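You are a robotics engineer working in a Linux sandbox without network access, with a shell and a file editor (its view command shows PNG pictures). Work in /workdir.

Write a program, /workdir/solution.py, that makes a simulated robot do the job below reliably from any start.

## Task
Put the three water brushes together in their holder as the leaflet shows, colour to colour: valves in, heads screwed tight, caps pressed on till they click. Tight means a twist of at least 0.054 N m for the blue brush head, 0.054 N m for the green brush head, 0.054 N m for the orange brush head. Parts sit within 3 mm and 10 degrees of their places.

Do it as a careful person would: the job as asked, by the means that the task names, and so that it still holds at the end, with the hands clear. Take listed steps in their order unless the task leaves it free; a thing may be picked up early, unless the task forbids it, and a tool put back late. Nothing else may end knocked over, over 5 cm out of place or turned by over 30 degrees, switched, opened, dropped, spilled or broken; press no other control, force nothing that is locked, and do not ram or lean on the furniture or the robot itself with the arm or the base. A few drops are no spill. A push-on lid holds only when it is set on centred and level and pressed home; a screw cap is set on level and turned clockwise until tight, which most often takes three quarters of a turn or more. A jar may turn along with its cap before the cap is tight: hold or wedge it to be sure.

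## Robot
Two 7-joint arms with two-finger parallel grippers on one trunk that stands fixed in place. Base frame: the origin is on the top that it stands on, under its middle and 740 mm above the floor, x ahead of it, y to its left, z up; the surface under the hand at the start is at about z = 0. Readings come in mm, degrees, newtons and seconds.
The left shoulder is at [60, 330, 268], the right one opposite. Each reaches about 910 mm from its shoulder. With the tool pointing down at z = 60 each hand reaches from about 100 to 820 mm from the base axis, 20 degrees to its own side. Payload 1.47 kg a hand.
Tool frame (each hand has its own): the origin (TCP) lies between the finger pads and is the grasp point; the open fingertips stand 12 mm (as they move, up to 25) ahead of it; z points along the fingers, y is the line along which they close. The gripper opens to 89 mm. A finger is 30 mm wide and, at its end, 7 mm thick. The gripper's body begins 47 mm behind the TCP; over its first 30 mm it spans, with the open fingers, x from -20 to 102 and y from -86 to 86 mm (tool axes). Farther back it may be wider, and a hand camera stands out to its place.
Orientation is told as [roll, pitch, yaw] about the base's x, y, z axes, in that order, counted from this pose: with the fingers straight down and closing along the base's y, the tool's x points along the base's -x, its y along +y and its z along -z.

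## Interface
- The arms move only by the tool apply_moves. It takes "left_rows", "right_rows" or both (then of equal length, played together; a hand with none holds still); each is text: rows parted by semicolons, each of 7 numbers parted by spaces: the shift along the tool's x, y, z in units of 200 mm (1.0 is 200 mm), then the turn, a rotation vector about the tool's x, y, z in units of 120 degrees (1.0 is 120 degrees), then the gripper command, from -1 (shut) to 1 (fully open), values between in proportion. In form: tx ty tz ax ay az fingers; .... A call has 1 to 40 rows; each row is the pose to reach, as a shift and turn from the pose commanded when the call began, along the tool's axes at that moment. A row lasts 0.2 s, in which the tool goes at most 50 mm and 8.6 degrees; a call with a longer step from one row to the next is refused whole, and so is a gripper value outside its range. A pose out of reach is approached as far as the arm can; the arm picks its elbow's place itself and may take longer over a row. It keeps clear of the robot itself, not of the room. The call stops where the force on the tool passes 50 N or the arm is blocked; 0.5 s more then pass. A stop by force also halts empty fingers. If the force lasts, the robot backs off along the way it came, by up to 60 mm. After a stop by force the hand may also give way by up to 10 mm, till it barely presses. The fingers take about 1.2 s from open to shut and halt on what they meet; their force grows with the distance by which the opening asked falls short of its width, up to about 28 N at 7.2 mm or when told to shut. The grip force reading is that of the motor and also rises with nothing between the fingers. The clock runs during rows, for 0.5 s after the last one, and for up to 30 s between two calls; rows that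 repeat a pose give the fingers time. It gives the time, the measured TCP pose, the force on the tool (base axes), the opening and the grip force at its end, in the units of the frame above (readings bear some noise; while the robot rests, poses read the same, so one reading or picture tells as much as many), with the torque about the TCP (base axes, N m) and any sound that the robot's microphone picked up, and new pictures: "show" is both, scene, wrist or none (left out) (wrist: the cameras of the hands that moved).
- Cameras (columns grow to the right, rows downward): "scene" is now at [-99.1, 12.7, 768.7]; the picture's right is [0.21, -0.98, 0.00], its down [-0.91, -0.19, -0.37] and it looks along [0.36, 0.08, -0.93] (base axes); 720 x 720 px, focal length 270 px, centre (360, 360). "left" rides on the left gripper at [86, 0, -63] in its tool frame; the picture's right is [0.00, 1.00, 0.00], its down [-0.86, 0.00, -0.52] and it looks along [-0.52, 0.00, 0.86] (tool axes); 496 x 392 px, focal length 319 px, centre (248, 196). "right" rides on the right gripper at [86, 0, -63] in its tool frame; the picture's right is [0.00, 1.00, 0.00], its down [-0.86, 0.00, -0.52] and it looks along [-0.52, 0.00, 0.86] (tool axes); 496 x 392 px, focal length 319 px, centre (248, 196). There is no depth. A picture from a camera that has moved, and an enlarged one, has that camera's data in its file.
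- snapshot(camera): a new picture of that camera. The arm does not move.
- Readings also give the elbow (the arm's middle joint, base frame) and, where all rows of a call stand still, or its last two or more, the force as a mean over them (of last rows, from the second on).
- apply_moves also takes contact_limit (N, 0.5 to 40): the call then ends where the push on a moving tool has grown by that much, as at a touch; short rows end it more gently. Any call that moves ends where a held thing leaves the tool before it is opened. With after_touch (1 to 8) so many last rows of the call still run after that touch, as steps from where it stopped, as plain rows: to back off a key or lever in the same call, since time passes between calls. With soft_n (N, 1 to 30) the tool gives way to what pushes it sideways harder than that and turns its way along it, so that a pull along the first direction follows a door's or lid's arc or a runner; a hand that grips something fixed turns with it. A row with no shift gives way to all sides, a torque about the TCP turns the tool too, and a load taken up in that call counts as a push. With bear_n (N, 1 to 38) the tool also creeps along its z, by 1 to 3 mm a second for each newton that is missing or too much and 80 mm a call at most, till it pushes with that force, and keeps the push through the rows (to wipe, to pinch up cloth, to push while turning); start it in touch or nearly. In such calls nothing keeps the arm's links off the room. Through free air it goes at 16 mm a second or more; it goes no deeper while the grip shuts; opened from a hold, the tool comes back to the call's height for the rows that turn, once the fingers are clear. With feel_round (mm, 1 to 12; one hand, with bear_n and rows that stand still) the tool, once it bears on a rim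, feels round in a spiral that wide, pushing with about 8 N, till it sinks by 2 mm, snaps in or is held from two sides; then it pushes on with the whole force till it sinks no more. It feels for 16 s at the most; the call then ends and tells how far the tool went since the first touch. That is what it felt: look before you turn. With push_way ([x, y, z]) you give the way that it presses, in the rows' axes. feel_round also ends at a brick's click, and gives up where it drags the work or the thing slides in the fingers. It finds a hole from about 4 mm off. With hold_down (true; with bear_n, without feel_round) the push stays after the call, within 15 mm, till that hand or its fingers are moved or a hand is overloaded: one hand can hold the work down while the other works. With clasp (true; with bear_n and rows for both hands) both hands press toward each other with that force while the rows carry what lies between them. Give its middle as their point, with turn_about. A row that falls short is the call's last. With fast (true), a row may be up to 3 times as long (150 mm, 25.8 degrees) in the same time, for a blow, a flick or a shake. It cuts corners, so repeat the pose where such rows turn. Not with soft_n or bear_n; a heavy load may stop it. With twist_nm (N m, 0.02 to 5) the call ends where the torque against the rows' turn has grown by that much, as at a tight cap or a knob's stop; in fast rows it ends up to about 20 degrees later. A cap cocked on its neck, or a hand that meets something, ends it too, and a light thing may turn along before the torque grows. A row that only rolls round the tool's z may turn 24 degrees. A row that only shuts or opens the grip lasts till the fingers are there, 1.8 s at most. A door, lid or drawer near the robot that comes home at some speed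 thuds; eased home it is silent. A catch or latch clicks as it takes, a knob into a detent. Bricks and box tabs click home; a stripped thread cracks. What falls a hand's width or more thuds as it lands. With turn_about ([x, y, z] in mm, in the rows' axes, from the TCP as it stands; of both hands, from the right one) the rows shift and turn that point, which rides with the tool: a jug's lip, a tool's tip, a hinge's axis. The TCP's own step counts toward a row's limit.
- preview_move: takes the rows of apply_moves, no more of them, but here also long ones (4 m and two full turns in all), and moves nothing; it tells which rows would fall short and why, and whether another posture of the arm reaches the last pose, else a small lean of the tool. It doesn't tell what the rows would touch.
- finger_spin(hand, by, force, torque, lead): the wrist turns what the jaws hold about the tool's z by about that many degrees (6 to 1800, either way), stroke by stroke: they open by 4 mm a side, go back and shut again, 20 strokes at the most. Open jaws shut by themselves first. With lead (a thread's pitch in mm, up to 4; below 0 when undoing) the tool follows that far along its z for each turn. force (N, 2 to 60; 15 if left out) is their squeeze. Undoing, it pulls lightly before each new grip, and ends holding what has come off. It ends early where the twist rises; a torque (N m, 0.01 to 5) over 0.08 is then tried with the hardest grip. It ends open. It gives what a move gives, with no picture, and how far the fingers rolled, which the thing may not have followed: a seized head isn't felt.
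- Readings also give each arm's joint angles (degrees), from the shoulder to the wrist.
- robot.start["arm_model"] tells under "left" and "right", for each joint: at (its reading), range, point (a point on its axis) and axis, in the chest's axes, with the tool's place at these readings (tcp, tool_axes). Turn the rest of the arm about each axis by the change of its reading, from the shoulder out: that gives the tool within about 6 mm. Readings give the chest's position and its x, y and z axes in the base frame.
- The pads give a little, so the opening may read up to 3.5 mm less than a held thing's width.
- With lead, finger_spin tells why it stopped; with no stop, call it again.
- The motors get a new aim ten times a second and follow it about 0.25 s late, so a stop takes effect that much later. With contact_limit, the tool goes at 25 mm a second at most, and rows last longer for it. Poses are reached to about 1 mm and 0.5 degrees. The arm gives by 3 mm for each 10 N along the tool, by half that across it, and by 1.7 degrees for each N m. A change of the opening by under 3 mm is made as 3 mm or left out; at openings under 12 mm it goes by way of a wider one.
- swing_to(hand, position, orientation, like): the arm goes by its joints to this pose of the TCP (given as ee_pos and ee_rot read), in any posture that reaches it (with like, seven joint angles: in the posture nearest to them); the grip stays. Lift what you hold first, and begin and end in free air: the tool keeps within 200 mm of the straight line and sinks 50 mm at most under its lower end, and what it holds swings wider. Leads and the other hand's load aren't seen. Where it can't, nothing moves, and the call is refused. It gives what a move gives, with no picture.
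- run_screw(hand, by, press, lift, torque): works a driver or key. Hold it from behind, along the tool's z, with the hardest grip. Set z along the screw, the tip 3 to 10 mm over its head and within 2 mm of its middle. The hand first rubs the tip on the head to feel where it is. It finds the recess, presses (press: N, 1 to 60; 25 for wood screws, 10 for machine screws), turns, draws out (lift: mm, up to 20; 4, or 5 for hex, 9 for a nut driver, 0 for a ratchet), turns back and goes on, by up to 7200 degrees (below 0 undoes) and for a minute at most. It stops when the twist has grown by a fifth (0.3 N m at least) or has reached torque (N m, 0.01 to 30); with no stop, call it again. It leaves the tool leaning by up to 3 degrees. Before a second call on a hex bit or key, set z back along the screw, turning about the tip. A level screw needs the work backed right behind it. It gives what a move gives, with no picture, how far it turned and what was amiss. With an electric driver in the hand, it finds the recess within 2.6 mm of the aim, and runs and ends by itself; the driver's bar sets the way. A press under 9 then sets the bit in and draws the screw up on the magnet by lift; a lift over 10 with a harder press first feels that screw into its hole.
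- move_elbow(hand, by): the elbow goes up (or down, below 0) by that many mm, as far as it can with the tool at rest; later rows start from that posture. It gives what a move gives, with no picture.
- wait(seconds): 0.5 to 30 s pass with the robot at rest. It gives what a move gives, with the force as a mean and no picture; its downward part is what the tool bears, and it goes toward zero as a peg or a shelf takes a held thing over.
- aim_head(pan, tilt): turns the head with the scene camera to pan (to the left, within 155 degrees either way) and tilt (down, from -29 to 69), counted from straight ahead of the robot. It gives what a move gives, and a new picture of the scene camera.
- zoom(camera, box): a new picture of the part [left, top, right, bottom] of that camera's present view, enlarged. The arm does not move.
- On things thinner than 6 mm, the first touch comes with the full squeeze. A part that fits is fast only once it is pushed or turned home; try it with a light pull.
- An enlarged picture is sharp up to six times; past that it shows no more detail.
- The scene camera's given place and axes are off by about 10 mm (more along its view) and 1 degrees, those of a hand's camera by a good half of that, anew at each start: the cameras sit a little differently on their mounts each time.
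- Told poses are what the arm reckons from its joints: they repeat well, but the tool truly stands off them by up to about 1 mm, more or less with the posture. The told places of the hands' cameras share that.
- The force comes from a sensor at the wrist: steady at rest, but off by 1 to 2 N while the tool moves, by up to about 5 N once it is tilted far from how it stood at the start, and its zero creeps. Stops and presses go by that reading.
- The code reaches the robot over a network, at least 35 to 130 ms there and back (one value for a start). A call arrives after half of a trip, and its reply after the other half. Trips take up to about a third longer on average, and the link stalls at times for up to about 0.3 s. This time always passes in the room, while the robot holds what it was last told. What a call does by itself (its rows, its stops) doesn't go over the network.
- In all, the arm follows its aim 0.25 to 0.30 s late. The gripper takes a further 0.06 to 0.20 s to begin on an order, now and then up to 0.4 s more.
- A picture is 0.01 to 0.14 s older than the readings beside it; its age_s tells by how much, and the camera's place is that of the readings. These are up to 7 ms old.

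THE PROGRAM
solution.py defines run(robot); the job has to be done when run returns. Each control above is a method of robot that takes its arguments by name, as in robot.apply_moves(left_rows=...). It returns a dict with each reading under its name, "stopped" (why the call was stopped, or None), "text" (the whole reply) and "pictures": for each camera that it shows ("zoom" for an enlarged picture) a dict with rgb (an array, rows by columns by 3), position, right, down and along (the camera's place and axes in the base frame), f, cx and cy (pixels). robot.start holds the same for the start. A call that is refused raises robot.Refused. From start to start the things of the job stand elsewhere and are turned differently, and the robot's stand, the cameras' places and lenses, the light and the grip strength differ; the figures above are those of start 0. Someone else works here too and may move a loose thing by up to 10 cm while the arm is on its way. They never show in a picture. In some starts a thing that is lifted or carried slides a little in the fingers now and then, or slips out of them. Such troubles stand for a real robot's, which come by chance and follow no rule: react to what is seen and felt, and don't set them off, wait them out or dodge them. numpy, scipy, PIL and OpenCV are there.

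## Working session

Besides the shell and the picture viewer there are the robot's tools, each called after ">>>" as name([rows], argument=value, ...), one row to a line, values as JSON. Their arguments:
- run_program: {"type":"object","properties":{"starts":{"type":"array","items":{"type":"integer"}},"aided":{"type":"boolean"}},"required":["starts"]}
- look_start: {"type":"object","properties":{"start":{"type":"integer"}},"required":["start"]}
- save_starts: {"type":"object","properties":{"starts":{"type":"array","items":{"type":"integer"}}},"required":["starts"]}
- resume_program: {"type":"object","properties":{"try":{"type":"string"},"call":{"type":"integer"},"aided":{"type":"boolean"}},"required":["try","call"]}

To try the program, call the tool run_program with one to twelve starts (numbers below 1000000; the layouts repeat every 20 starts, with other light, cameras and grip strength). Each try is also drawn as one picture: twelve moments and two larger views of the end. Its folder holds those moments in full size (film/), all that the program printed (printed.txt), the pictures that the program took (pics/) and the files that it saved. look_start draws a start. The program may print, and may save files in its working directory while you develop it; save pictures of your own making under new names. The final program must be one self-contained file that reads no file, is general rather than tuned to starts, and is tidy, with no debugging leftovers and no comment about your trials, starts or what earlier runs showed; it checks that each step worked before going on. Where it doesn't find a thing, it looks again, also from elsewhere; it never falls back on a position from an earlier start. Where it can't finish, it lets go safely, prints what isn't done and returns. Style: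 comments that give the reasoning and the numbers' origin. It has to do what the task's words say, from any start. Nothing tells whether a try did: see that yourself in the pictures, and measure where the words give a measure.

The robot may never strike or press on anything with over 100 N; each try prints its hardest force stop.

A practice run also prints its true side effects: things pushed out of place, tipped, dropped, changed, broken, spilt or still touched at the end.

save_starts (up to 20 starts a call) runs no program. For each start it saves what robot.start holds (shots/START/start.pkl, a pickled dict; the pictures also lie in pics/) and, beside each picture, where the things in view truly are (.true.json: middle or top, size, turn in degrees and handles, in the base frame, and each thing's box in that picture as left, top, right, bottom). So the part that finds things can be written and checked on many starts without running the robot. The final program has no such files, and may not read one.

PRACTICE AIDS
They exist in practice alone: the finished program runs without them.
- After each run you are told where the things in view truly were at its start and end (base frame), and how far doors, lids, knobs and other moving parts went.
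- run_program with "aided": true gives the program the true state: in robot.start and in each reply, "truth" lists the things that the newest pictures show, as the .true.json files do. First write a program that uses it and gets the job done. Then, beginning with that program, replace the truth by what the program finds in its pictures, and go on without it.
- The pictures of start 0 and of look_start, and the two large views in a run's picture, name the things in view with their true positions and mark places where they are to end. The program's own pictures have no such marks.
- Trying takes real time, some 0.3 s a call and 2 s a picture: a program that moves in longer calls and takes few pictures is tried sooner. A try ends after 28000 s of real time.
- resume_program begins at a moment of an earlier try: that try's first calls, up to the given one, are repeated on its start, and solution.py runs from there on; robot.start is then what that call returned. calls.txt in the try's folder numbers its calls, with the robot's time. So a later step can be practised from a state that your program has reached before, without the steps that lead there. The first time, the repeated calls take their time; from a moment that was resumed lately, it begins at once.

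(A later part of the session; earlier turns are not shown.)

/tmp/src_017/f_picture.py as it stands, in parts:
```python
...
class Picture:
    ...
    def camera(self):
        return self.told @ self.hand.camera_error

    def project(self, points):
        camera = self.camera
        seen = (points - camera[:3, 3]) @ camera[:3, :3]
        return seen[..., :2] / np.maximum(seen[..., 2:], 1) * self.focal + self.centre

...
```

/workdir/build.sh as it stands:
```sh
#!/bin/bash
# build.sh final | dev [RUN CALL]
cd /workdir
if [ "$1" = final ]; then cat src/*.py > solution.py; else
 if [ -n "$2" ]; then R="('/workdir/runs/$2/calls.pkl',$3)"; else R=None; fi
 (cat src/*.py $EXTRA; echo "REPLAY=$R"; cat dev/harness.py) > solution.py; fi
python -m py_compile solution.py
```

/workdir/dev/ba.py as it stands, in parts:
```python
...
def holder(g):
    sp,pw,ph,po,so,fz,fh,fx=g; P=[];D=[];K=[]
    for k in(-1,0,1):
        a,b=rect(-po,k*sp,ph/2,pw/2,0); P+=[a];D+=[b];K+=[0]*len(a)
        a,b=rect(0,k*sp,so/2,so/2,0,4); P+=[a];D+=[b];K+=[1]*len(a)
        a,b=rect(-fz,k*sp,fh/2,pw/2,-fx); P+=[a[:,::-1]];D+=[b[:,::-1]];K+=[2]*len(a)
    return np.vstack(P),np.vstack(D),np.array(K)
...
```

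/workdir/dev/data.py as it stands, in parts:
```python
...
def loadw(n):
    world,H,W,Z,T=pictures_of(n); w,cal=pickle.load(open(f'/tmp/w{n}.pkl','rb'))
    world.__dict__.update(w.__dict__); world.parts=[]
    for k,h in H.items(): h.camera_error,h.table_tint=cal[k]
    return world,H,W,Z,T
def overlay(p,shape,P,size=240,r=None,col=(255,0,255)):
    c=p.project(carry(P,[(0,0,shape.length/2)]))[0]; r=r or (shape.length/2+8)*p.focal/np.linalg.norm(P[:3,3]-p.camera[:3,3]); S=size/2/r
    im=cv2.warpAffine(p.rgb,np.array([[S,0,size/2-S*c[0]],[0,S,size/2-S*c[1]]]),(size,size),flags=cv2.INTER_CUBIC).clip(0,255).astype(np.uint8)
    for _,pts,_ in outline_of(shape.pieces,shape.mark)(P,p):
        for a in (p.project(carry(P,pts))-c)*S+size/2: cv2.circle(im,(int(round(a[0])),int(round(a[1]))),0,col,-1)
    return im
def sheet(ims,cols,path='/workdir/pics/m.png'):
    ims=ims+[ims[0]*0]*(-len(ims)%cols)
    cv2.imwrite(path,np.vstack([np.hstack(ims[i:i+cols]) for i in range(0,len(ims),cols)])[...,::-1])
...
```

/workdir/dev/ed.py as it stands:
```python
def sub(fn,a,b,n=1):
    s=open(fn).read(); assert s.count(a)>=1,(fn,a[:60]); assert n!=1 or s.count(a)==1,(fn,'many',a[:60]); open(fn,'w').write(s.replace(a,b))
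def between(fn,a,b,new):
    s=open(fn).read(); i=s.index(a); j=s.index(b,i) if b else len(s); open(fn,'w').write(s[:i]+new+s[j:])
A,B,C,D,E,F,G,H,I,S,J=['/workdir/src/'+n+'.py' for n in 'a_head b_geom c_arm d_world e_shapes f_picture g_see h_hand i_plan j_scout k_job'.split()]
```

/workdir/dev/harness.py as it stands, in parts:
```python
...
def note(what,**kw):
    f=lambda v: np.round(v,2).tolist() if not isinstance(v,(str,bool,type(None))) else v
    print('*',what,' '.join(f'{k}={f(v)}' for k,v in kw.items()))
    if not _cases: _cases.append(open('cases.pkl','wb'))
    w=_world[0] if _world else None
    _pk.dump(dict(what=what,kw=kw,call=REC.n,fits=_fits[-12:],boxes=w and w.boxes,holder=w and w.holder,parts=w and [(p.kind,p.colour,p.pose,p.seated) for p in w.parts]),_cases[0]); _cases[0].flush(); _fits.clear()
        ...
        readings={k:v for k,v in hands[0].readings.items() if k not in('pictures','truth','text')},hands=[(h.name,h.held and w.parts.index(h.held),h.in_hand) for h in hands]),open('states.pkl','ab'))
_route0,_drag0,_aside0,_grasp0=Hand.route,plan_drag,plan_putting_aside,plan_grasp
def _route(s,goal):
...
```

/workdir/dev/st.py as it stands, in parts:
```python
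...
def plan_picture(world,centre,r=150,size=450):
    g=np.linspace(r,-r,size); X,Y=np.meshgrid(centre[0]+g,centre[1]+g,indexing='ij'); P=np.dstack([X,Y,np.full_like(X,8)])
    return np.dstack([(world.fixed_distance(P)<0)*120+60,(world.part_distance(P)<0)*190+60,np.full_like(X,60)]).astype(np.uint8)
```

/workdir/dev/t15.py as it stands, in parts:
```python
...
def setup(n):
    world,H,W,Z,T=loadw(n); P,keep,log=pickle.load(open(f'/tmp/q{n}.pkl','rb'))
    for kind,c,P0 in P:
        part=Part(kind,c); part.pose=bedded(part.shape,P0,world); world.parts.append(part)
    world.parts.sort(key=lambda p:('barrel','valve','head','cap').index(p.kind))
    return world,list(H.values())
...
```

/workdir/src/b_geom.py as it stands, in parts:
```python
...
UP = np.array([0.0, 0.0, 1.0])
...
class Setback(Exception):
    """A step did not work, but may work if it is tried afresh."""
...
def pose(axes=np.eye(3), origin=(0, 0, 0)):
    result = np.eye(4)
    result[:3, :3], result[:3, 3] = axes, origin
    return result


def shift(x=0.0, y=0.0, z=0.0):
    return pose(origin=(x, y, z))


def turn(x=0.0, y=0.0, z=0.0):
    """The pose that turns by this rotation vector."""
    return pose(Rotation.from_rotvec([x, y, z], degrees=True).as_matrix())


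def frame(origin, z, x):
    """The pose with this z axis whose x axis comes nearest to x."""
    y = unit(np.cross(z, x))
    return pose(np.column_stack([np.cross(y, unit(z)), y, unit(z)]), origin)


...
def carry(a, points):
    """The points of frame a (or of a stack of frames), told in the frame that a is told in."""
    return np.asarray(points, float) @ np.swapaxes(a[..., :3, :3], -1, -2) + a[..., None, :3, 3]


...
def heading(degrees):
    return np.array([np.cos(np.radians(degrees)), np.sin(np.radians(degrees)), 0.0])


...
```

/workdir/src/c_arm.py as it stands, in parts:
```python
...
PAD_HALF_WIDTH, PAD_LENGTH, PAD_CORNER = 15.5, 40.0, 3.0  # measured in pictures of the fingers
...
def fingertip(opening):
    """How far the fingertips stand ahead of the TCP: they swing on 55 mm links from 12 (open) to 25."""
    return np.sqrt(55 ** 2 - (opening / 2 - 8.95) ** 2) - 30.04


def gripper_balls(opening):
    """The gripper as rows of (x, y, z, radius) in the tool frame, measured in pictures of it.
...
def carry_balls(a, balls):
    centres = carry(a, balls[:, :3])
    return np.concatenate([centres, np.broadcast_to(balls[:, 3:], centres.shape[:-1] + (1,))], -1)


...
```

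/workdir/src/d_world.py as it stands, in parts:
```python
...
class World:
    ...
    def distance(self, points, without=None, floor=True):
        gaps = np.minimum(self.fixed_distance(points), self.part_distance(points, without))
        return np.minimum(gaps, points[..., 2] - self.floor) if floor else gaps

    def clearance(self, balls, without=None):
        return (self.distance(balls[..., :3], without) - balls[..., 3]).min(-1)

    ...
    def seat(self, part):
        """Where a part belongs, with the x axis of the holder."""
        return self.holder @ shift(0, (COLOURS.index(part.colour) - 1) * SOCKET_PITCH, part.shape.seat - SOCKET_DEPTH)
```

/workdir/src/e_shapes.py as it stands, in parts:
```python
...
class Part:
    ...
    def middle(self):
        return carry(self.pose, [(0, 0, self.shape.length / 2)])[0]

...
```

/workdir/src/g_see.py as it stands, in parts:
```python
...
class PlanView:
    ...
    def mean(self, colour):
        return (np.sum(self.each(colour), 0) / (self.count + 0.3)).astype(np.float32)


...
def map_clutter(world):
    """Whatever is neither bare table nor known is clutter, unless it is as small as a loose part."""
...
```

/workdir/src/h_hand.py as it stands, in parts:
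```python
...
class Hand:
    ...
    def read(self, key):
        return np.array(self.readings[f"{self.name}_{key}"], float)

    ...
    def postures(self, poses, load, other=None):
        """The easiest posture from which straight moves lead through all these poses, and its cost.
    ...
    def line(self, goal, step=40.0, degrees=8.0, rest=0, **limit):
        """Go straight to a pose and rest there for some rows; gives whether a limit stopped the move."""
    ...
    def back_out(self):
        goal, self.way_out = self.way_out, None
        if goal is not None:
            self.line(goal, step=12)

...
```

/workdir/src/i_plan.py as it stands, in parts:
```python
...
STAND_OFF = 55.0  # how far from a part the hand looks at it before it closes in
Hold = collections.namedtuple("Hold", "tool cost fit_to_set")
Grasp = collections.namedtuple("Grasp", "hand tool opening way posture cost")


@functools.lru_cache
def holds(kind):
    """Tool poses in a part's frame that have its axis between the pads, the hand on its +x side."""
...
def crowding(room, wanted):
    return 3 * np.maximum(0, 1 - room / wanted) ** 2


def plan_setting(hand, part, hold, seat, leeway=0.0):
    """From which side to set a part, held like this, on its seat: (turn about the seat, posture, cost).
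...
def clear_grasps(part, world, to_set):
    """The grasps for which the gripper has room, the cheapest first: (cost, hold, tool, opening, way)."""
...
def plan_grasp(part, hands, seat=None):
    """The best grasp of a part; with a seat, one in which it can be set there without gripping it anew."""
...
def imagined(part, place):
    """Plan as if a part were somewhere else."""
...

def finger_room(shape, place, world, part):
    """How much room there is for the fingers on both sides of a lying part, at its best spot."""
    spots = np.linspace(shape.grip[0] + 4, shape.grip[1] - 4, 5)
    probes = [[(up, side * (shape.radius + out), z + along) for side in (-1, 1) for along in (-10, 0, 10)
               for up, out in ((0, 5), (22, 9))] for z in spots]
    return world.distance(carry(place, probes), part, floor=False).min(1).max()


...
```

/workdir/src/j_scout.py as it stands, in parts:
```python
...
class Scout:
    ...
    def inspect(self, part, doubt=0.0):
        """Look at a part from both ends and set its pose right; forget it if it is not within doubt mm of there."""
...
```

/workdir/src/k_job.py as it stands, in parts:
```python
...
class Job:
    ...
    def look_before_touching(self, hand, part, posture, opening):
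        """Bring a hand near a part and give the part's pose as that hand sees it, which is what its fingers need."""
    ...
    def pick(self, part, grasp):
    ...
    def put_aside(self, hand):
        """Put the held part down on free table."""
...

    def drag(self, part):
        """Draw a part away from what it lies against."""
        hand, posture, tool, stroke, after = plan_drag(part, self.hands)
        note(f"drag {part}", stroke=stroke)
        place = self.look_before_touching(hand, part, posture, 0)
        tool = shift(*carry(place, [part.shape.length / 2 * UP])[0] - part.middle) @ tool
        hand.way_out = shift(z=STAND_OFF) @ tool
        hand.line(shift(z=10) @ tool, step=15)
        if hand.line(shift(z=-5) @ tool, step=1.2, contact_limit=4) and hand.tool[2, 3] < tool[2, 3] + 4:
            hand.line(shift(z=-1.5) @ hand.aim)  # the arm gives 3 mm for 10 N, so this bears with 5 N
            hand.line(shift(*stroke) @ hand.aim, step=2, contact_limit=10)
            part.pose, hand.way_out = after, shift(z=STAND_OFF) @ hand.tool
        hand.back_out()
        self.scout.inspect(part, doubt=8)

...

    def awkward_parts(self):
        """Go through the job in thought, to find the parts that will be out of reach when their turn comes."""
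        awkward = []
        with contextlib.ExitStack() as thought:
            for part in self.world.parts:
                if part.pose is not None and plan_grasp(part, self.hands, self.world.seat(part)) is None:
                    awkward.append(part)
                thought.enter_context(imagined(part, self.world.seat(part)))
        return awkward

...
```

```bash
cd /workdir; export OMP_NUM_THREADS=1; cat > dev/t21.py <<'EOF'
import sys; sys.argv=['x']; __name__='lib'
exec(open('/workdir/dev/t15.py').read())
for n,i in ((0,0),(1,0),(2,2),(13,0)):
    world,hands=setup(n); part=world.parts[i]
    for p in world.parts[:i]: p.pose=world.seat(p)
    print(n,part,part.middle.round(),'yaw',round(part.yaw),'holder',world.holder[:3,3].round(),'walls',world.walls)
    G=clear_grasps(part,world,True); res={}
    for cost,k,tool,opening,way in G:
        hd=holds('barrel')[k].tool; key=(round(np.degrees(np.arccos(-hd[2,2]))),'+' if hd[2,0]<=0 else '-')
        r=res.setdefault(key,dict(n=0,l=[99,99],r=[99,99],seen=set())); r['n']+=1
        if k in r['seen']: continue
        r['seen'].add(k)
        for h in hands:
            c=h.postures([shift(*STAND_OFF*way)@tool,tool],gripper_balls(opening))[1]; s=plan_setting(h,part,hd,world.seat(part))[2]
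            e=r[h.name[0]]; e[0]=min(e[0],c); e[1]=min(e[1],s)
    for key,r in sorted(res.items()): print('  ',key,r['n'],'left pick/set',np.round(r['l'],1),'right',np.round(r['r'],1))
EOF
python dev/t21.py
```

```text
0 orange barrel [312. 247.   8.] yaw 14 holder [265.  91.  40.] walls [642. 490.]
   (60, '+') 12 left pick/set [ 2.5 99. ] right [ 0.7 99. ]
   (75, '+') 28 left pick/set [ 1.5 99. ] right [ 0. 99.]
   (90, '+') 44 left pick/set [ 1.4 99. ] right [ 0. 99.]
   (90, '-') 16 left pick/set [ 2.2 99. ] right [ 0. 99.]
   (105, '+') 48 left pick/set [99 99] right [ 0. 99.]
   (105, '-') 44 left pick/set [ 3.7 99. ] right [ 0. 99.]
1 orange barrel [411. 209.   8.] yaw 32 holder [315.  90.  39.] walls [700. 488.]
   (45, '+') 2 left pick/set [99 99] right [99 99]
   (60, '+') 24 left pick/set [ 0.2 99. ] right [99 99]
   (75, '+') 44 left pick/set [ 0. 99.] right [ 0.1 99. ]
   (75, '-') 12 left pick/set [ 0. 99.] right [ 0. 99.]
   (90, '+') 48 left pick/set [ 0.2 99. ] right [ 0. 99.]
   (90, '-') 24 left pick/set [ 0.2 99. ] right [ 0. 99.]
   (105, '+') 48 left pick/set [ 0.8 99. ] right [ 0. 99.]
   (105, '-') 48 left pick/set [ 0.8 99. ] right [ 0. 99.]
2 blue barrel [459. 296.   8.] yaw -11 holder [365. 191.  40.] walls [738. 588.]
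   (45, '+') 2 left pick/set [99 99] right [99 99]
   (60, '+') 20 left pick/set [ 0.9 99. ] right [99 99]
   (75, '+') 36 left pick/set [ 0.7 99. ] right [99 99]
   (75, '-') 4 left pick/set [ 0. 99.] right [99 99]
   (90, '+') 48 left pick/set [ 0.8 99. ] right [99 99]
   (90, '-') 24 left pick/set [ 0.2 99. ] right [99 99]
   (105, '+') 48 left pick/set [ 1.6 99. ] right [ 1.6 99. ]
   (105, '-') 48 left pick/set [ 2.2 99. ] right [ 1.6 99. ]
13 orange barrel [411. 286.   8.] yaw -10 holder [365. 141.  39.] walls [738. 540.]
   (45, '+') 8 left pick/set [99 99] right [99 99]
   (60, '+') 32 left pick/set [ 1.5 99. ] right [99 99]
   (60, '-') 4 left pick/set [ 0. 99.] right [99 99]
   (75, '+') 48 left pick/set [ 1.3 99. ] right [99 99]
   (75, '-') 20 left pick/set [ 0. 99.] right [99 99]
   (90, '+') 48 left pick/set [ 1. 99.] right [ 0.7 99. ]
   (90, '-') 40 left pick/set [ 0.2 99. ] right [ 0.7 99. ]
   (105, '+') 48 left pick/set [ 1.7 99. ] right [ 0. 99.]
   (105, '-') 48 left pick/set [ 2. 99.] right [ 0. 99.]
```

```bash
cd /workdir; export OMP_NUM_THREADS=1; cat > dev/t22.py <<'EOF'
import sys; __name__='lib'
exec(open('/workdir/dev/t15.py').read()); exec(open('/workdir/dev/st.py').read().split('\n',1)[1])
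ims=[];ims2=[]
for n,i in ((5,6),(6,6),(6,8),(6,10),(10,6),(12,7),(15,10)):
    world,hands=setup(n); part=world.parts[i]; ims.append(plan_picture(world,part.middle,80,260)[:,::1])
    _,_,W,Z,T=loadw(n)
    best=min(Z,key=lambda p:np.linalg.norm(p.project(part.middle[None])[0]-np.array(p.rgb.shape[1::-1])/2)+1e4*(np.linalg.norm(p.camera[:3,3]-part.middle)>450))
    ims2.append(overlay(best,part.shape,part.pose,260,r=200))
    print(n,part,part.middle.round(),round(part.yaw),len(clear_grasps(part,world,False)))
sheet(ims[:4]+ims2[:4]+ims[4:]+[ims[0]*0]+ims2[4:],4)
EOF
python dev/t22.py
```

```text
5 orange head [ 444. -171.    8.] 97 0
6 orange head [383. -80.   8.] -98 0
6 blue head [ 376. -220.    8.] 68 0
6 green cap [332.  24.  10.] 23 0
10 orange head [369.  19.   8.] 173 0
12 green head [295. 291.  10.] -8 34
15 green cap [321. 131.  10.] -105 0
```

View /workdir/pics/m.png

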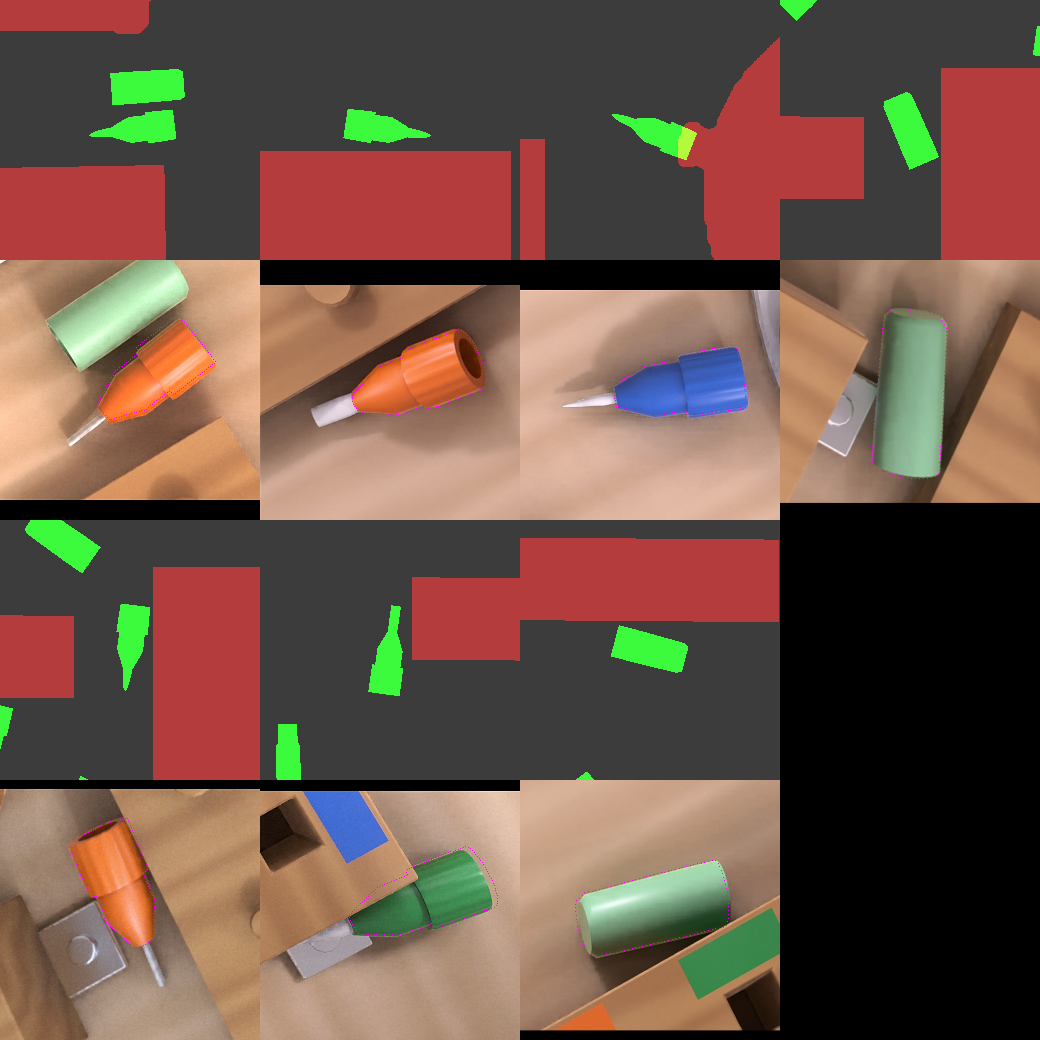

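```bash
cd /workdir; export OMP_NUM_THREADS=1; cat > /tmp/e3.py <<'EOF'
exec(open('/workdir/dev/ed.py').read())
between(I,"def finger_room(",None,'''def neighbours(part, world):
    """The loose parts that lie so near to this one that a finger may not fit between them."""
    balls = carry_balls(part.pose, part.shape.balls)
    return [one for one in world.parts if one is not part and one.pose is not None and not one.seated
            and (one.distance(balls[:, :3]) - balls[:, 3]).min() < 16]


def grip_room(part, world):
    """The room for a plain grasp from above: that on its tighter side, and a share of that on both."""
    tools = np.array([part.pose @ turn(z=roll) @ hold.tool for roll in range(0, 360, 90) for hold in holds(part.kind)])
    balls = gripper_balls(2 * part.shape.radius + 6)
    gaps = world.distance(carry(tools[tools[:, 2, 2] < -0.8], balls[:, :3]), part, floor=False) - balls[:, 3]
    sides = np.array([gaps[:, side * balls[:, 1] >= 0].min(1) for side in (-1, 1)])
    return (np.minimum(sides.min(0), 8) + 0.3 * np.minimum(sides, 18).sum(0)).max(initial=-50)


def nudges(part):
    """How shut fingertips can shift a lying part: (its pose afterwards, stroke, rolls, the tips' first places).

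    A round part rolls under them, half as far as they go, a head in an arc about its tip. They slide if
    they pull along a part, so that way it is pushed from an end, though never by its bristles.
    """
    shape, along = part.shape, heading(part.yaw)
    across = np.cross(UP, along)
    first, crest, last = carry(part.pose, np.outer((0, np.mean(shape.grip), shape.length), UP))
    for far in () if shape.square else (-18, -12, -6, 6, 12, 18):
        swing = np.degrees(-far / np.linalg.norm(last - crest))
        move = shift(*last) @ turn(z=swing) @ shift(*-last) if shape.droop else shift(*far * across)
        # The tips' end face is flat for 12 mm to either side, and the part must stay under it.
        tips = [frame(crest + shape.radius * UP + aside * across, -UP, side * across)
                for aside in sorted(range(-11, 12), key=lambda aside: abs(aside + far / 2)) if abs(aside + far) <= 11
                for side in (1, -1)]
        yield move @ part.pose, 2 * far * across, True, tips
    for (end, way), far in itertools.product([(first, along), (last, -along)][:1 if shape.droop else 2], (15, 30, 45, 65)):
        # The tips come down 4 mm short of the end: low on it, or else where they pass over the board.
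        tips = [frame(end - (half + 4) * way + aside * across + z * UP, -UP, side * wide)
                for z in (3 - shape.radius, shape.radius - 4.5) for wide, half in ((across, 7), (along, PAD_HALF_WIDTH))
                for aside in (0, -half / 2, half / 2) for side in (1, -1)]
        yield shift(*far * way) @ part.pose, (far + 4) * way, False, tips


def plan_nudge(wanted, hands):
    """The nudge, of this part or of a neighbour, that makes the most room to grip it."""
    world, load, options = hands[0].world, gripper_balls(0), []
    now = grip_room(wanted, world)
    for part in (one for one in [wanted] + neighbours(wanted, world) if abs(one.pose[2, 2]) < 0.4):
        # Lifted by 4 mm, the part's balls leave out the table and the holder's flat tabs.
        balls = carry_balls(part.pose, part.shape.balls) + (0, 0, 4, 0)
        for after, stroke, rolls, tips in nudges(part):
            path = np.linspace(balls, carry_balls(after, part.shape.balls) + (0, 0, 4, 0), 9)
            with imagined(part, after):
                gain = grip_room(wanted, world) - now - 0.02 * np.linalg.norm(stroke)
            if gain < 0.3 or world.clearance(path, part).min() < min(world.clearance(balls, part), 1) - 0.5:
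                continue
            for k, tip in enumerate(tips):
                tool = tip @ shift(z=-fingertip(0))
                tools = np.array([shift(*stroke * share) @ tool for share in np.linspace(0, 1, 6)])
                room = world.clearance(carry_balls(tools, load), part).min()
                if room > 1.2:
                    options.append((crowding(room, 4) + k / len(tips) - gain, part, tool, stroke, rolls, after))
    for _, part, tool, stroke, rolls, after in sorted(options, key=lambda option: option[0])[:80]:
        for hand in sorted(hands, key=lambda one: np.linalg.norm(one.arm.shoulder - part.middle)):
            posture, _ = hand.postures([shift(z=STAND_OFF) @ tool, tool, shift(*stroke) @ tool], load)
            if posture is not None:
                return Nudge(hand, posture, part, tool, stroke, rolls, after)
    raise Setback(f"the fingers cannot get at the {wanted}")
''')
sub(I,'''way posture cost")
''','''way posture cost")
Nudge = collections.namedtuple("Nudge", "hand posture part tool stroke rolls after")
''')
between(J,"    def drag(self, part):","    def awkward_parts(",'''    def nudge(self, plan):
        """Roll or push a part away from what it lies against."""
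        hand, part = plan.hand, plan.part
        note(f"nudge {part}", stroke=plan.stroke, rolls=plan.rolls)
        place = self.look_before_touching(hand, part, plan.posture, 0)
        tool = shift(*carry(place, [part.shape.length / 2 * UP])[0] - part.middle) @ plan.tool
        hand.way_out = shift(z=STAND_OFF) @ tool
        hand.line(shift(z=10 if plan.rolls else 26) @ tool, step=15)
        hand.line(shift(z=-5 * plan.rolls) @ tool, step=1.2, contact_limit=4)
        if abs(hand.tool[2, 3] - tool[2, 3]) < 3.5:
            if plan.rolls:
                hand.line(shift(z=-1.5) @ hand.aim)  # the arm gives 3 mm for 10 N, so this bears with 5 N
            hand.line(shift(*plan.stroke) @ hand.aim, step=2, contact_limit=8)
            part.pose, hand.way_out = plan.after, shift(z=STAND_OFF) @ hand.tool
        hand.back_out()
        self.scout.inspect(part, doubt=10)

    def free_up(self, part):
        """Move a part that cannot be gripped in a way fit for setting it in, or what hems it in, by one step.

        Gives whether the part itself now lies on free table.
        """
        for one in [part] + neighbours(part, self.world):
            grasp = plan_grasp(one, self.hands)
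            if grasp is not None:
                self.pick(one, grasp)
                self.put_aside(grasp.hand)
                return one is part
        self.nudge(plan_nudge(part, self.hands))
        return False

''')
sub('/workdir/dev/harness.py','plan_drag','plan_nudge',0)
EOF
python /tmp/e3.py; ./build.sh dev; cat > dev/t23.py <<'EOF'
import sys; __name__='lib'
exec(open('/workdir/dev/t15.py').read()); exec(open('/workdir/dev/st.py').read().split('\n',1)[1])
ims=[]
for n,i in eval(sys.argv[1]):
    world,hands=setup(n); part=world.parts[i]; c=part.middle; map_clutter(world); row=[plan_picture(world,c,80,200)]; print(n,part,round(grip_room(part,world),1))
    for step in range(4):
        t=time.time(); g=plan_grasp(part,hands)
        if g is not None: print('   grasp',g.hand.name,round(g.cost,1),f'{time.time()-t:.0f}s'); break
        try: p=plan_nudge(part,hands)
        except Setback as e: print('   ',e); break
        p.part.pose=p.after; print('   nudge',p.part,p.hand.name,'roll' if p.rolls else 'push',p.stroke.round(),'tip z',round(p.tool[2,3]-25,1),'room',round(grip_room(part,world),1),f'{time.time()-t:.0f}s')
        im=plan_picture(world,c,80,200)
        for T in (p.tool,shift(*p.stroke)@p.tool):
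            pts=carry(T,[(15.5,7,0),(15.5,-7,0),(-15.5,-7,0),(-15.5,7,0)])[:,:2]; cv2.polylines(im,[np.round((80-(pts-c[:2]))[:,::-1]*200/160).astype(np.int32)],True,(255,255,255))
        row.append(im)
    ims+=(row+[row[0]*0]*4)[:4]
sheet(ims,8)
EOF
python dev/t23.py '((5,6),(6,6),(6,8),(6,10),(10,6),(12,7),(15,10))'
```

```text
Traceback (most recent call last):
  File "/workdir/dev/t23.py", line 5, in <module>
    world,hands=setup(n); part=world.parts[i]; c=part.middle; map_clutter(world); row=[plan_picture(world,c,80,200)]; print(n,part,round(grip_room(part,world),1))
                                                              ~~~~~~~~~~~^^^^^^^
  File "<string>", line 758, in map_clutter
TypeError: unsupported operand type(s) for |: 'NoneType' and 'bool'
```

View /workdir/pics/m.png

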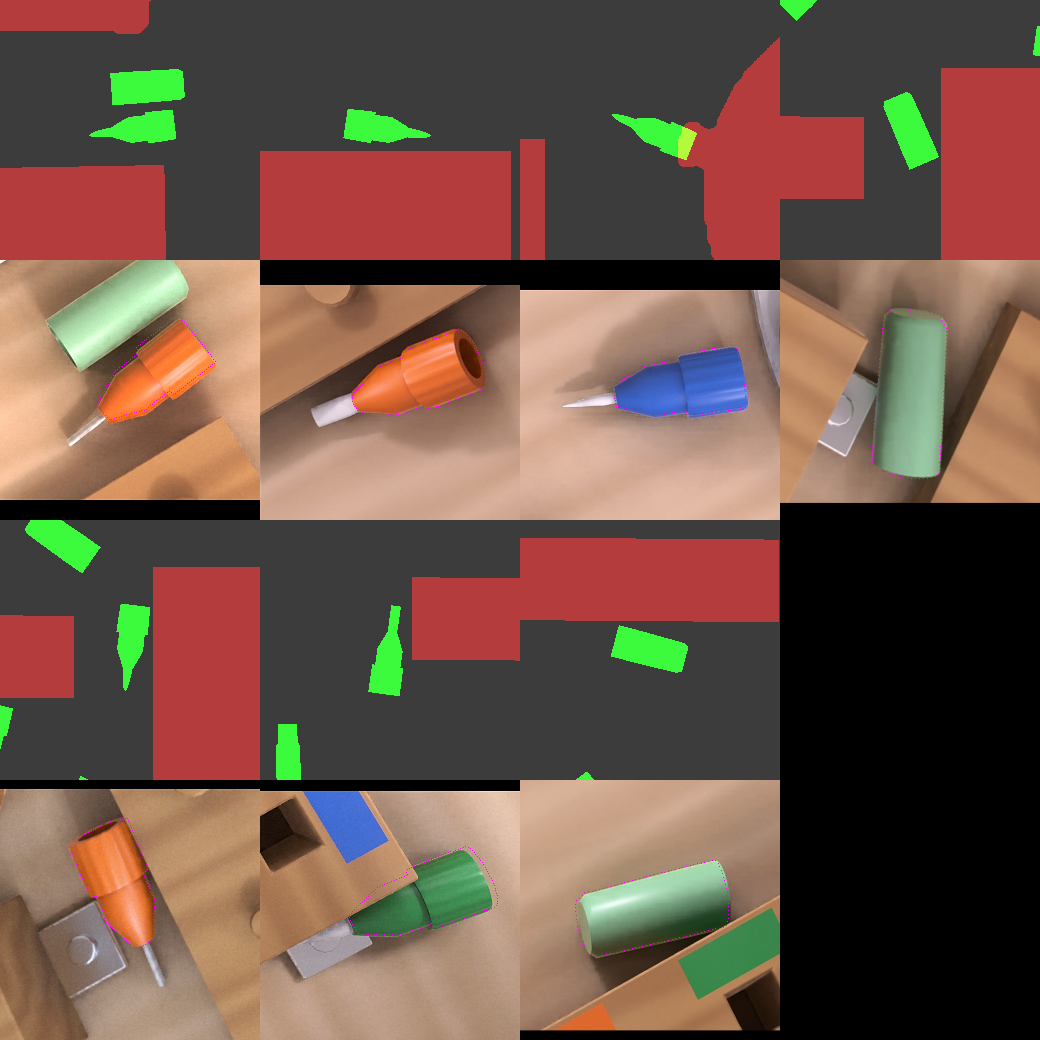

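```bash
cd /workdir; export OMP_NUM_THREADS=1; sed -i 's/map_clutter(world); row/map_table(world,loadw(n)[2]); row/' dev/t23.py; python dev/t23.py '((5,6),(6,6),(6,8),(6,10),(10,6),(12,7),(15,10))'
```

```text
5 orange head -5.7
   nudge green cap right push [-3. 49. -0.] tip z 15.2 room 10.5 1s
   grasp left 1.1 0s
6 orange head 0.2
   nudge orange head right roll [36. -5.  0.] tip z 20.0 room 17.5 1s
   grasp left 0.1 1s
6 blue head 11.8
   grasp left 0.8 0s
6 green cap -0.7
   nudge green cap left push [45. 19.  0.] tip z 15.2 room 18.8 2s
   grasp left 0.9 1s
10 orange head -4.8
   nudge orange head left roll [ 3. 24. -0.] tip z 20.0 room -0.5 1s
   nudge orange head left push [-19.  -3.   0.] tip z 4.2 room 0.7 1s
   grasp left 5.2 0s
12 green head 16.3
   nudge green head right roll [ 3. 24. -0.] tip z 19.2 room 17.6 1s
   grasp right 4.1 1s
15 green cap 1.1
   nudge green cap left roll [-12.   3.  -0.] tip z 19.7 room 8.6 2s
   grasp left 2.1 1s
```

View /workdir/pics/m.png

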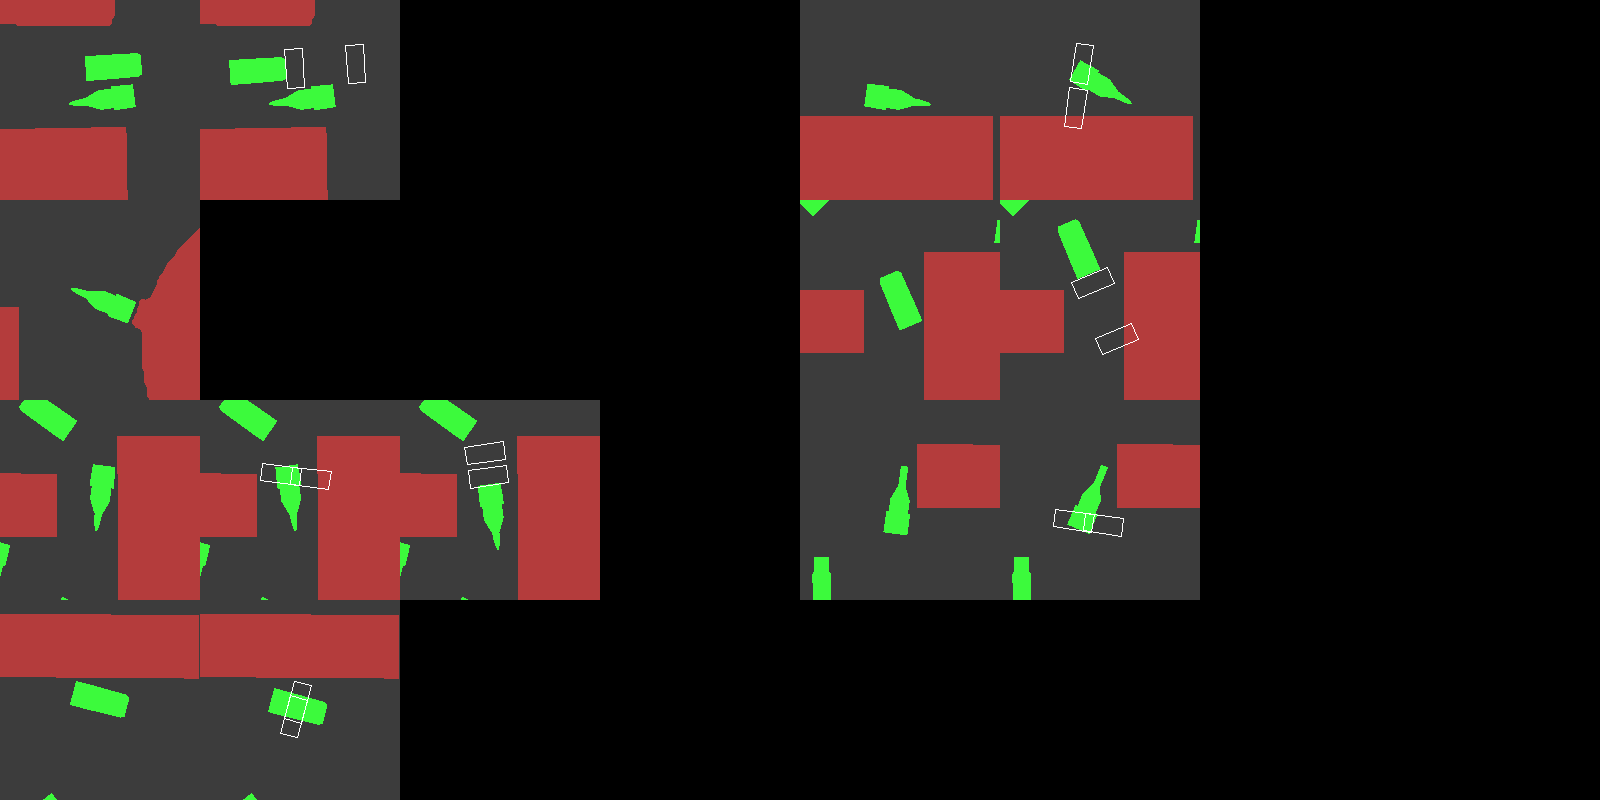

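```bash
cd /workdir; ./build.sh dev
```

```text
(no output)
```

>>> run_program(starts=[0,5,6,10,12,15], aided=true)

```text
start 0: the program ran to its end; ended at 1268 s after 653 calls; force stops 0; side effects: none; picture: runs/018_start0/film.png
truly, at the start (base frame, mm): blue brush barrel middle [120.0, 201.0, 8.0], turned -74.0 degrees; flow valve middle [326.0, 46.0, 9.0], turned -53.0 degrees; blue brush head middle [143.0, -76.0, 8.0], turned -44.0 degrees; green brush head middle [187.0, -188.0, 22.0], turned -111.0 degrees; green brush cap middle [167.0, 4.0, 10.0], turned -167.0 degrees; orange brush head middle [382.0, -213.0, 8.0], turned -158.0 degrees; orange brush cap middle [161.0, 123.0, 10.0], turned -146.0 degrees; water brush leaflet middle [498.0, 149.0, 133.0], turned -83.0 degrees; peg board middle [245.0, -122.0, 11.0], turned -91.0 degrees
truly, at the end (base frame, mm): blue brush barrel middle [265.0, 148.0, 56.0], turned 180.0 degrees; flow valve middle [265.0, 148.0, 104.0], turned 126.0 degrees; green brush barrel middle [265.0, 90.0, 56.0], turned 1.0 degrees; flow valve middle [266.0, 32.0, 104.0], turned -80.0 degrees; orange brush barrel middle [265.0, 32.0, 56.0], turned 175.0 degrees; flow valve middle [265.0, 90.0, 104.0], turned -177.0 degrees; blue brush head middle [382.0, -124.0, 8.0], turned -132.0 degrees; blue brush cap middle [306.0, 278.0, 10.0], turned 45.0 degrees; green brush head middle [265.0, 90.0, 124.0], turned 21.0 degrees; green brush cap middle [167.0, 4.0, 10.0], turned -167.0 degrees; orange brush head middle [265.0, 32.0, 120.0], turned -128.0 degrees; orange brush cap middle [161.0, 123.0, 10.0], turned -146.0 degrees; water brush leaflet middle [498.0, 149.0, 133.0], turned -83.0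 degrees; peg board middle [245.0, -122.0, 11.0], turned -91.0 degrees
Setback: there is no clear way for the arm
Setback: there is no clear way for the arm
Not done: green head, blue head, orange cap, green cap, blue cap
cpu 564 MB 375

start 5: the program ran to its end; ended at 1579 s after 810 calls; force stops 0; side effects: none; picture: runs/018_start5/film.png
truly, at the start (base frame, mm): blue brush barrel middle [358.0, 343.0, 8.0], turned -93.0 degrees; flow valve middle [230.0, 343.0, 9.0], turned -148.0 degrees; green brush barrel middle [443.0, 431.0, 8.0], turned -75.0 degrees; flow valve middle [329.0, 100.0, 9.0], turned 161.0 degrees; orange brush barrel middle [358.0, 298.0, 8.0], turned -88.0 degrees; blue brush head middle [208.0, -54.0, 8.0], turned -154.0 degrees; blue brush cap middle [299.0, 213.0, 10.0], turned 92.0 degrees; green brush head middle [380.0, -53.0, 22.0], turned -51.0 degrees; green brush cap middle [469.0, -182.0, 10.0], turned 4.0 degrees; orange brush head middle [442.0, -172.0, 8.0], turned 161.0 degrees; orange brush cap middle [226.0, 67.0, 10.0], turned -166.0 degrees; peg board middle [345.0, -114.0, 11.0], turned -89.0 degrees; water brush leaflet middle [604.0, 30.0, 133.0], turned -91.0 degrees; palette disc middle [385.0, -378.0, 18.0], turned -90.0 degrees
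truly, at the end (base frame, mm): blue brush barrel middle [365.0, 198.0, 56.0], turned -180.0 degrees; flow valve middle [364.0, 82.0, 104.0], turned -168.0 degrees; green brush barrel middle [365.0, 140.0, 56.0], turned 180.0 degrees; flow valve middle [366.0, 140.0, 104.0], turned 24.0 degrees; orange brush barrel middle [365.0, 82.0, 56.0], turned 0.0 degrees; flow valve middle [366.0, 198.0, 104.0], turned 32.0 degrees; blue brush head middle [365.0, 198.0, 120.0], turned -50.0 degrees; blue brush cap middle [365.0, 198.0, 133.0], turned 110.0 degrees; green brush head middle [365.0, 140.0, 120.0], turned -11.0 degrees; green brush cap middle [365.0, 140.0, 133.0], turned -65.0 degrees; orange brush head middle [365.0, 81.0, 120.0], turned -156.0 degrees; orange brush cap middle [364.0, 81.0, 133.0], turned -171.0 degrees
All three brushes are put together.
cpu 299 MB 374

start 6: the program ran to its end; ended at 1689 s after 873 calls; force stops 0; side effects: none; picture: runs/018_start6/film.png
truly, at the start (base frame, mm): blue brush barrel middle [294.0, 346.0, 8.0], turned -76.0 degrees; flow valve middle [208.0, 316.0, 9.0], turned 102.0 degrees; green brush barrel middle [301.0, 421.0, 8.0], turned -65.0 degrees; flow valve middle [386.0, 160.0, 9.0], turned -71.0 degrees; orange brush barrel middle [333.0, 296.0, 8.0], turned -90.0 degrees; flow valve middle [188.0, -70.0, 9.0], turned 43.0 degrees; blue brush head middle [375.0, -220.0, 8.0], turned 159.0 degrees; blue brush cap middle [191.0, -139.0, 10.0], turned 35.0 degrees; green brush head middle [176.0, 215.0, 8.0], turned -137.0 degrees; green brush cap middle [332.0, 24.0, 10.0], turned -67.0 degrees; orange brush head middle [383.0, -81.0, 8.0], turned -9.0 degrees; orange brush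 cap middle [422.0, 85.0, 10.0], turned 44.0 degrees; water brush leaflet middle [576.0, 194.0, 133.0], turned -86.0 degrees; peg board middle [295.0, -75.0, 11.0], turned -90.0 degrees; palette disc middle [335.0, -378.0, 18.0], turned -90.0 degrees
truly, at the end (base frame, mm): blue brush barrel middle [315.0, 198.0, 56.0], turned 180.0 degrees; flow valve middle [315.0, 140.0, 104.0], turned 136.0 degrees; green brush barrel middle [315.0, 140.0, 56.0], turned 178.0 degrees; flow valve middle [315.0, 198.0, 104.0], turned 175.0 degrees; orange brush barrel middle [315.0, 82.0, 56.0], turned 0.0 degrees; flow valve middle [314.0, 81.0, 104.0], turned 75.0 degrees; blue brush head middle [315.0, 198.0, 120.0], turned -30.0 degrees; blue brush cap middle [315.0, 198.0, 133.0], turned -30.0 degrees; green brush head middle [315.0, 140.0, 120.0], turned -13.0 degrees; green brush cap middle [315.0, 140.0, 133.0], turned 106.0 degrees; orange brush head middle [315.0, 82.0, 120.0], turned 120.0 degrees; orange brush cap middle [315.0, 82.0, 133.0], turned -130.0 degrees
Setback: the fingers met something on their way to the green head
Setback: there is no clear way for the arm
All three brushes are put together.
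cpu 294 MB 375

start 10: the program ran to its end; ended at 2042 s after 1074 calls; force stops 0; side effects: none; picture: runs/018_start10/film.png
truly, at the start (base frame, mm): blue brush barrel middle [342.0, 350.0, 8.0], turned -106.0 degrees; flow valve middle [230.0, 252.0, 9.0], turned 160.0 degrees; green brush barrel middle [393.0, 415.0, 8.0], turned -65.0 degrees; flow valve middle [360.0, -208.0, 9.0], turned 119.0 degrees; orange brush barrel middle [271.0, 185.0, 8.0], turned -65.0 degrees; flow valve middle [429.0, 154.0, 9.0], turned -163.0 degrees; blue brush head middle [309.0, 106.0, 8.0], turned -105.0 degrees; blue brush cap middle [267.0, 49.0, 10.0], turned -114.0 degrees; green brush head middle [245.0, -25.0, 8.0], turned 160.0 degrees; green brush cap middle [231.0, -98.0, 10.0], turned -48.0 degrees; orange brush head middle [369.0, 19.0, 8.0], turned -125.0 degrees; orange brush cap middle [437.0, 60.0, 10.0], turned 145.0 degrees; peg board middle [345.0, -75.0, 11.0], turned -90.0 degrees; water brush leaflet middle [608.0, 180.0, 133.0], turned -81.0 degrees; palette disc middle [385.0, -378.0, 18.0], turned -90.0 degrees
truly, at the end (base frame, mm): blue brush barrel middle [365.0, 198.0, 56.0], turned 180.0 degrees; flow valve middle [365.0, 83.0, 104.0], turned -140.0 degrees; green brush barrel middle [365.0, 140.0, 56.0], turned -180.0 degrees; flow valve middle [365.0, 140.0, 104.0], turned 39.0 degrees; orange brush barrel middle [365.0, 82.0, 56.0], turned -90.0 degrees; flow valve middle [498.0, 87.0, 9.0], turned -107.0 degrees; blue brush head middle [130.0, 150.0, 8.0], turned 90.0 degrees; blue brush cap middle [267.0, 49.0, 10.0], turned -114.0 degrees; green brush head middle [365.0, 140.0, 120.0], turned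 -46.0 degrees; green brush cap middle [365.0, 140.0, 134.0], turned -21.0 degrees; orange brush head middle [365.0, 82.0, 120.0], turned 51.0 degrees; orange brush cap middle [365.0, 82.0, 133.0], turned -163.0 degrees
Setback: the green cap has not clicked
Setback: the green cap has not clicked
Not done: valve of the blue brush, blue head, green cap, blue cap
cpu 383 MB 375

start 12: the program ran to its end; ended at 1554 s after 847 calls; force stops 0; side effects: pressed on wallx+ with the arm or base; picture: runs/018_start12/film.png
truly, at the start (base frame, mm): blue brush barrel middle [309.0, 395.0, 8.0], turned -100.0 degrees; flow valve middle [381.0, 246.0, 9.0], turned 10.0 degrees; green brush barrel middle [319.0, 481.0, 8.0], turned -56.0 degrees; flow valve middle [315.0, -175.0, 9.0], turned 90.0 degrees; orange brush barrel middle [202.0, 353.0, 8.0], turned -89.0 degrees; flow valve middle [366.0, 189.0, 9.0], turned 45.0 degrees; blue brush head middle [133.0, -124.0, 8.0], turned -146.0 degrees; blue brush cap middle [419.0, -21.0, 10.0], turned -88.0 degrees; green brush head middle [296.0, 291.0, 9.0], turned 81.0 degrees; green brush cap middle [391.0, 101.0, 10.0], turned -28.0 degrees; orange brush head middle [445.0, 145.0, 8.0], turned -175.0 degrees; orange brush cap middle [101.0, -59.0, 10.0], turned 113.0 degrees; water brush leaflet middle [577.0, 232.0, 133.0], turned -90.0 degrees; peg board middle [227.0, -49.0, 11.0], turned -108.0 degrees; palette disc middle [335.0, -328.0, 18.0], turned -90.0 degrees
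truly, at the end (base frame, mm): blue brush barrel middle [315.0, 248.0, 56.0], turned 179.0 degrees; flow valve middle [314.0, 248.0, 104.0], turned -109.0 degrees; green brush barrel middle [315.0, 190.0, 56.0], turned 179.0 degrees; orange brush barrel middle [315.0, 132.0, 56.0], turned 0.0 degrees; flow valve middle [315.0, 191.0, 104.0], turned -36.0 degrees; blue brush head middle [314.0, 248.0, 120.0], turned -50.0 degrees; blue brush cap middle [314.0, 248.0, 133.0], turned -77.0 degrees; green brush head middle [315.0, 190.0, 120.0], turned 80.0 degrees; green brush cap middle [315.0, 190.0, 133.0], turned -30.0 degrees; orange brush head middle [315.0, 132.0, 120.0], turned -117.0 degrees; orange brush cap middle [315.0, 132.0, 133.0], turned 158.0 degrees
Setback: stopped in row 3 (left hand): the arm was blocked (forearm on something outside); the commanded pose is now the measured one
Setback: stopped in row 2 (left hand): the arm was blocked (forearm on something outside); the commanded pose is now the measured one
All three brushes are put together.
cpu 233 MB 375

start 15: the program ran to its end; ended at 8280 s after 3662 calls; force stops 0; side effects: none; picture: runs/018_start15/film.png
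truly, at the start (base frame, mm): blue brush barrel middle [239.0, 255.0, 8.0], turned -93.0 degrees; flow valve middle [433.0, -165.0, 9.0], turned -73.0 degrees; green brush barrel middle [273.0, 416.0, 8.0], turned -64.0 degrees; flow valve middle [360.0, -65.0, 9.0], turned 60.0 degrees; orange brush barrel middle [273.0, 329.0, 8.0], turned -116.0 degrees; flow valve middle [436.0, 85.0, 9.0], turned -12.0 degrees; blue brush head middle [413.0, 183.0, 8.0], turned -168.0 degrees; blue brush cap middle [455.0, 163.0, 10.0], turned -173.0 degrees; green brush head middle [197.0, -47.0, 22.0], turned 143.0 degrees; green brush cap middle [322.0, 132.0, 10.0], turned -15.0 degrees; orange brush head middle [222.0, 186.0, 8.0], turned -140.0 degrees; orange brush cap middle [113.0, -104.0, 10.0], turned -148.0 degrees; water brush leaflet middle [609.0, 185.0, 133.0], turned -90.0 degrees; peg board middle [229.0, -47.0, 11.0], turned -114.0 degrees
truly, at the end (base frame, mm): blue brush barrel middle [239.0, 255.0, 8.0], turned -93.0 degrees; flow valve middle [433.0, -165.0, 9.0], turned -73.0 degrees; green brush barrel middle [273.0, 416.0, 8.0], turned -64.0 degrees; flow valve middle [360.0, -65.0, 9.0], turned 60.0 degrees; orange brush barrel middle [273.0, 329.0, 8.0], turned -116.0 degrees; flow valve middle [436.0, 85.0, 9.0], turned -12.0 degrees; blue brush head middle [413.0, 183.0, 8.0], turned -168.0 degrees; blue brush cap middle [455.0, 163.0, 10.0], turned -173.0 degrees; green brush head middle [197.0, -47.0, 22.0], turned 143.0 degrees; green brush cap middle [322.0, 132.0, 10.0], turned -15.0 degrees; orange brush head middle [222.0, 186.0, 8.0], turned -140.0 degrees; orange brush cap middle [113.0, -104.0, 10.0], turned -148.0 degrees
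Setback: not to be seen: blue barrel
Setback: not to be seen: blue barrel
Not done: orange barrel, green barrel, blue barrel, valve of the orange brush, valve of the green brush, valve of the blue brush, orange head, green head, blue head, orange cap, green cap, blue cap
cpu 2301 MB 496
```

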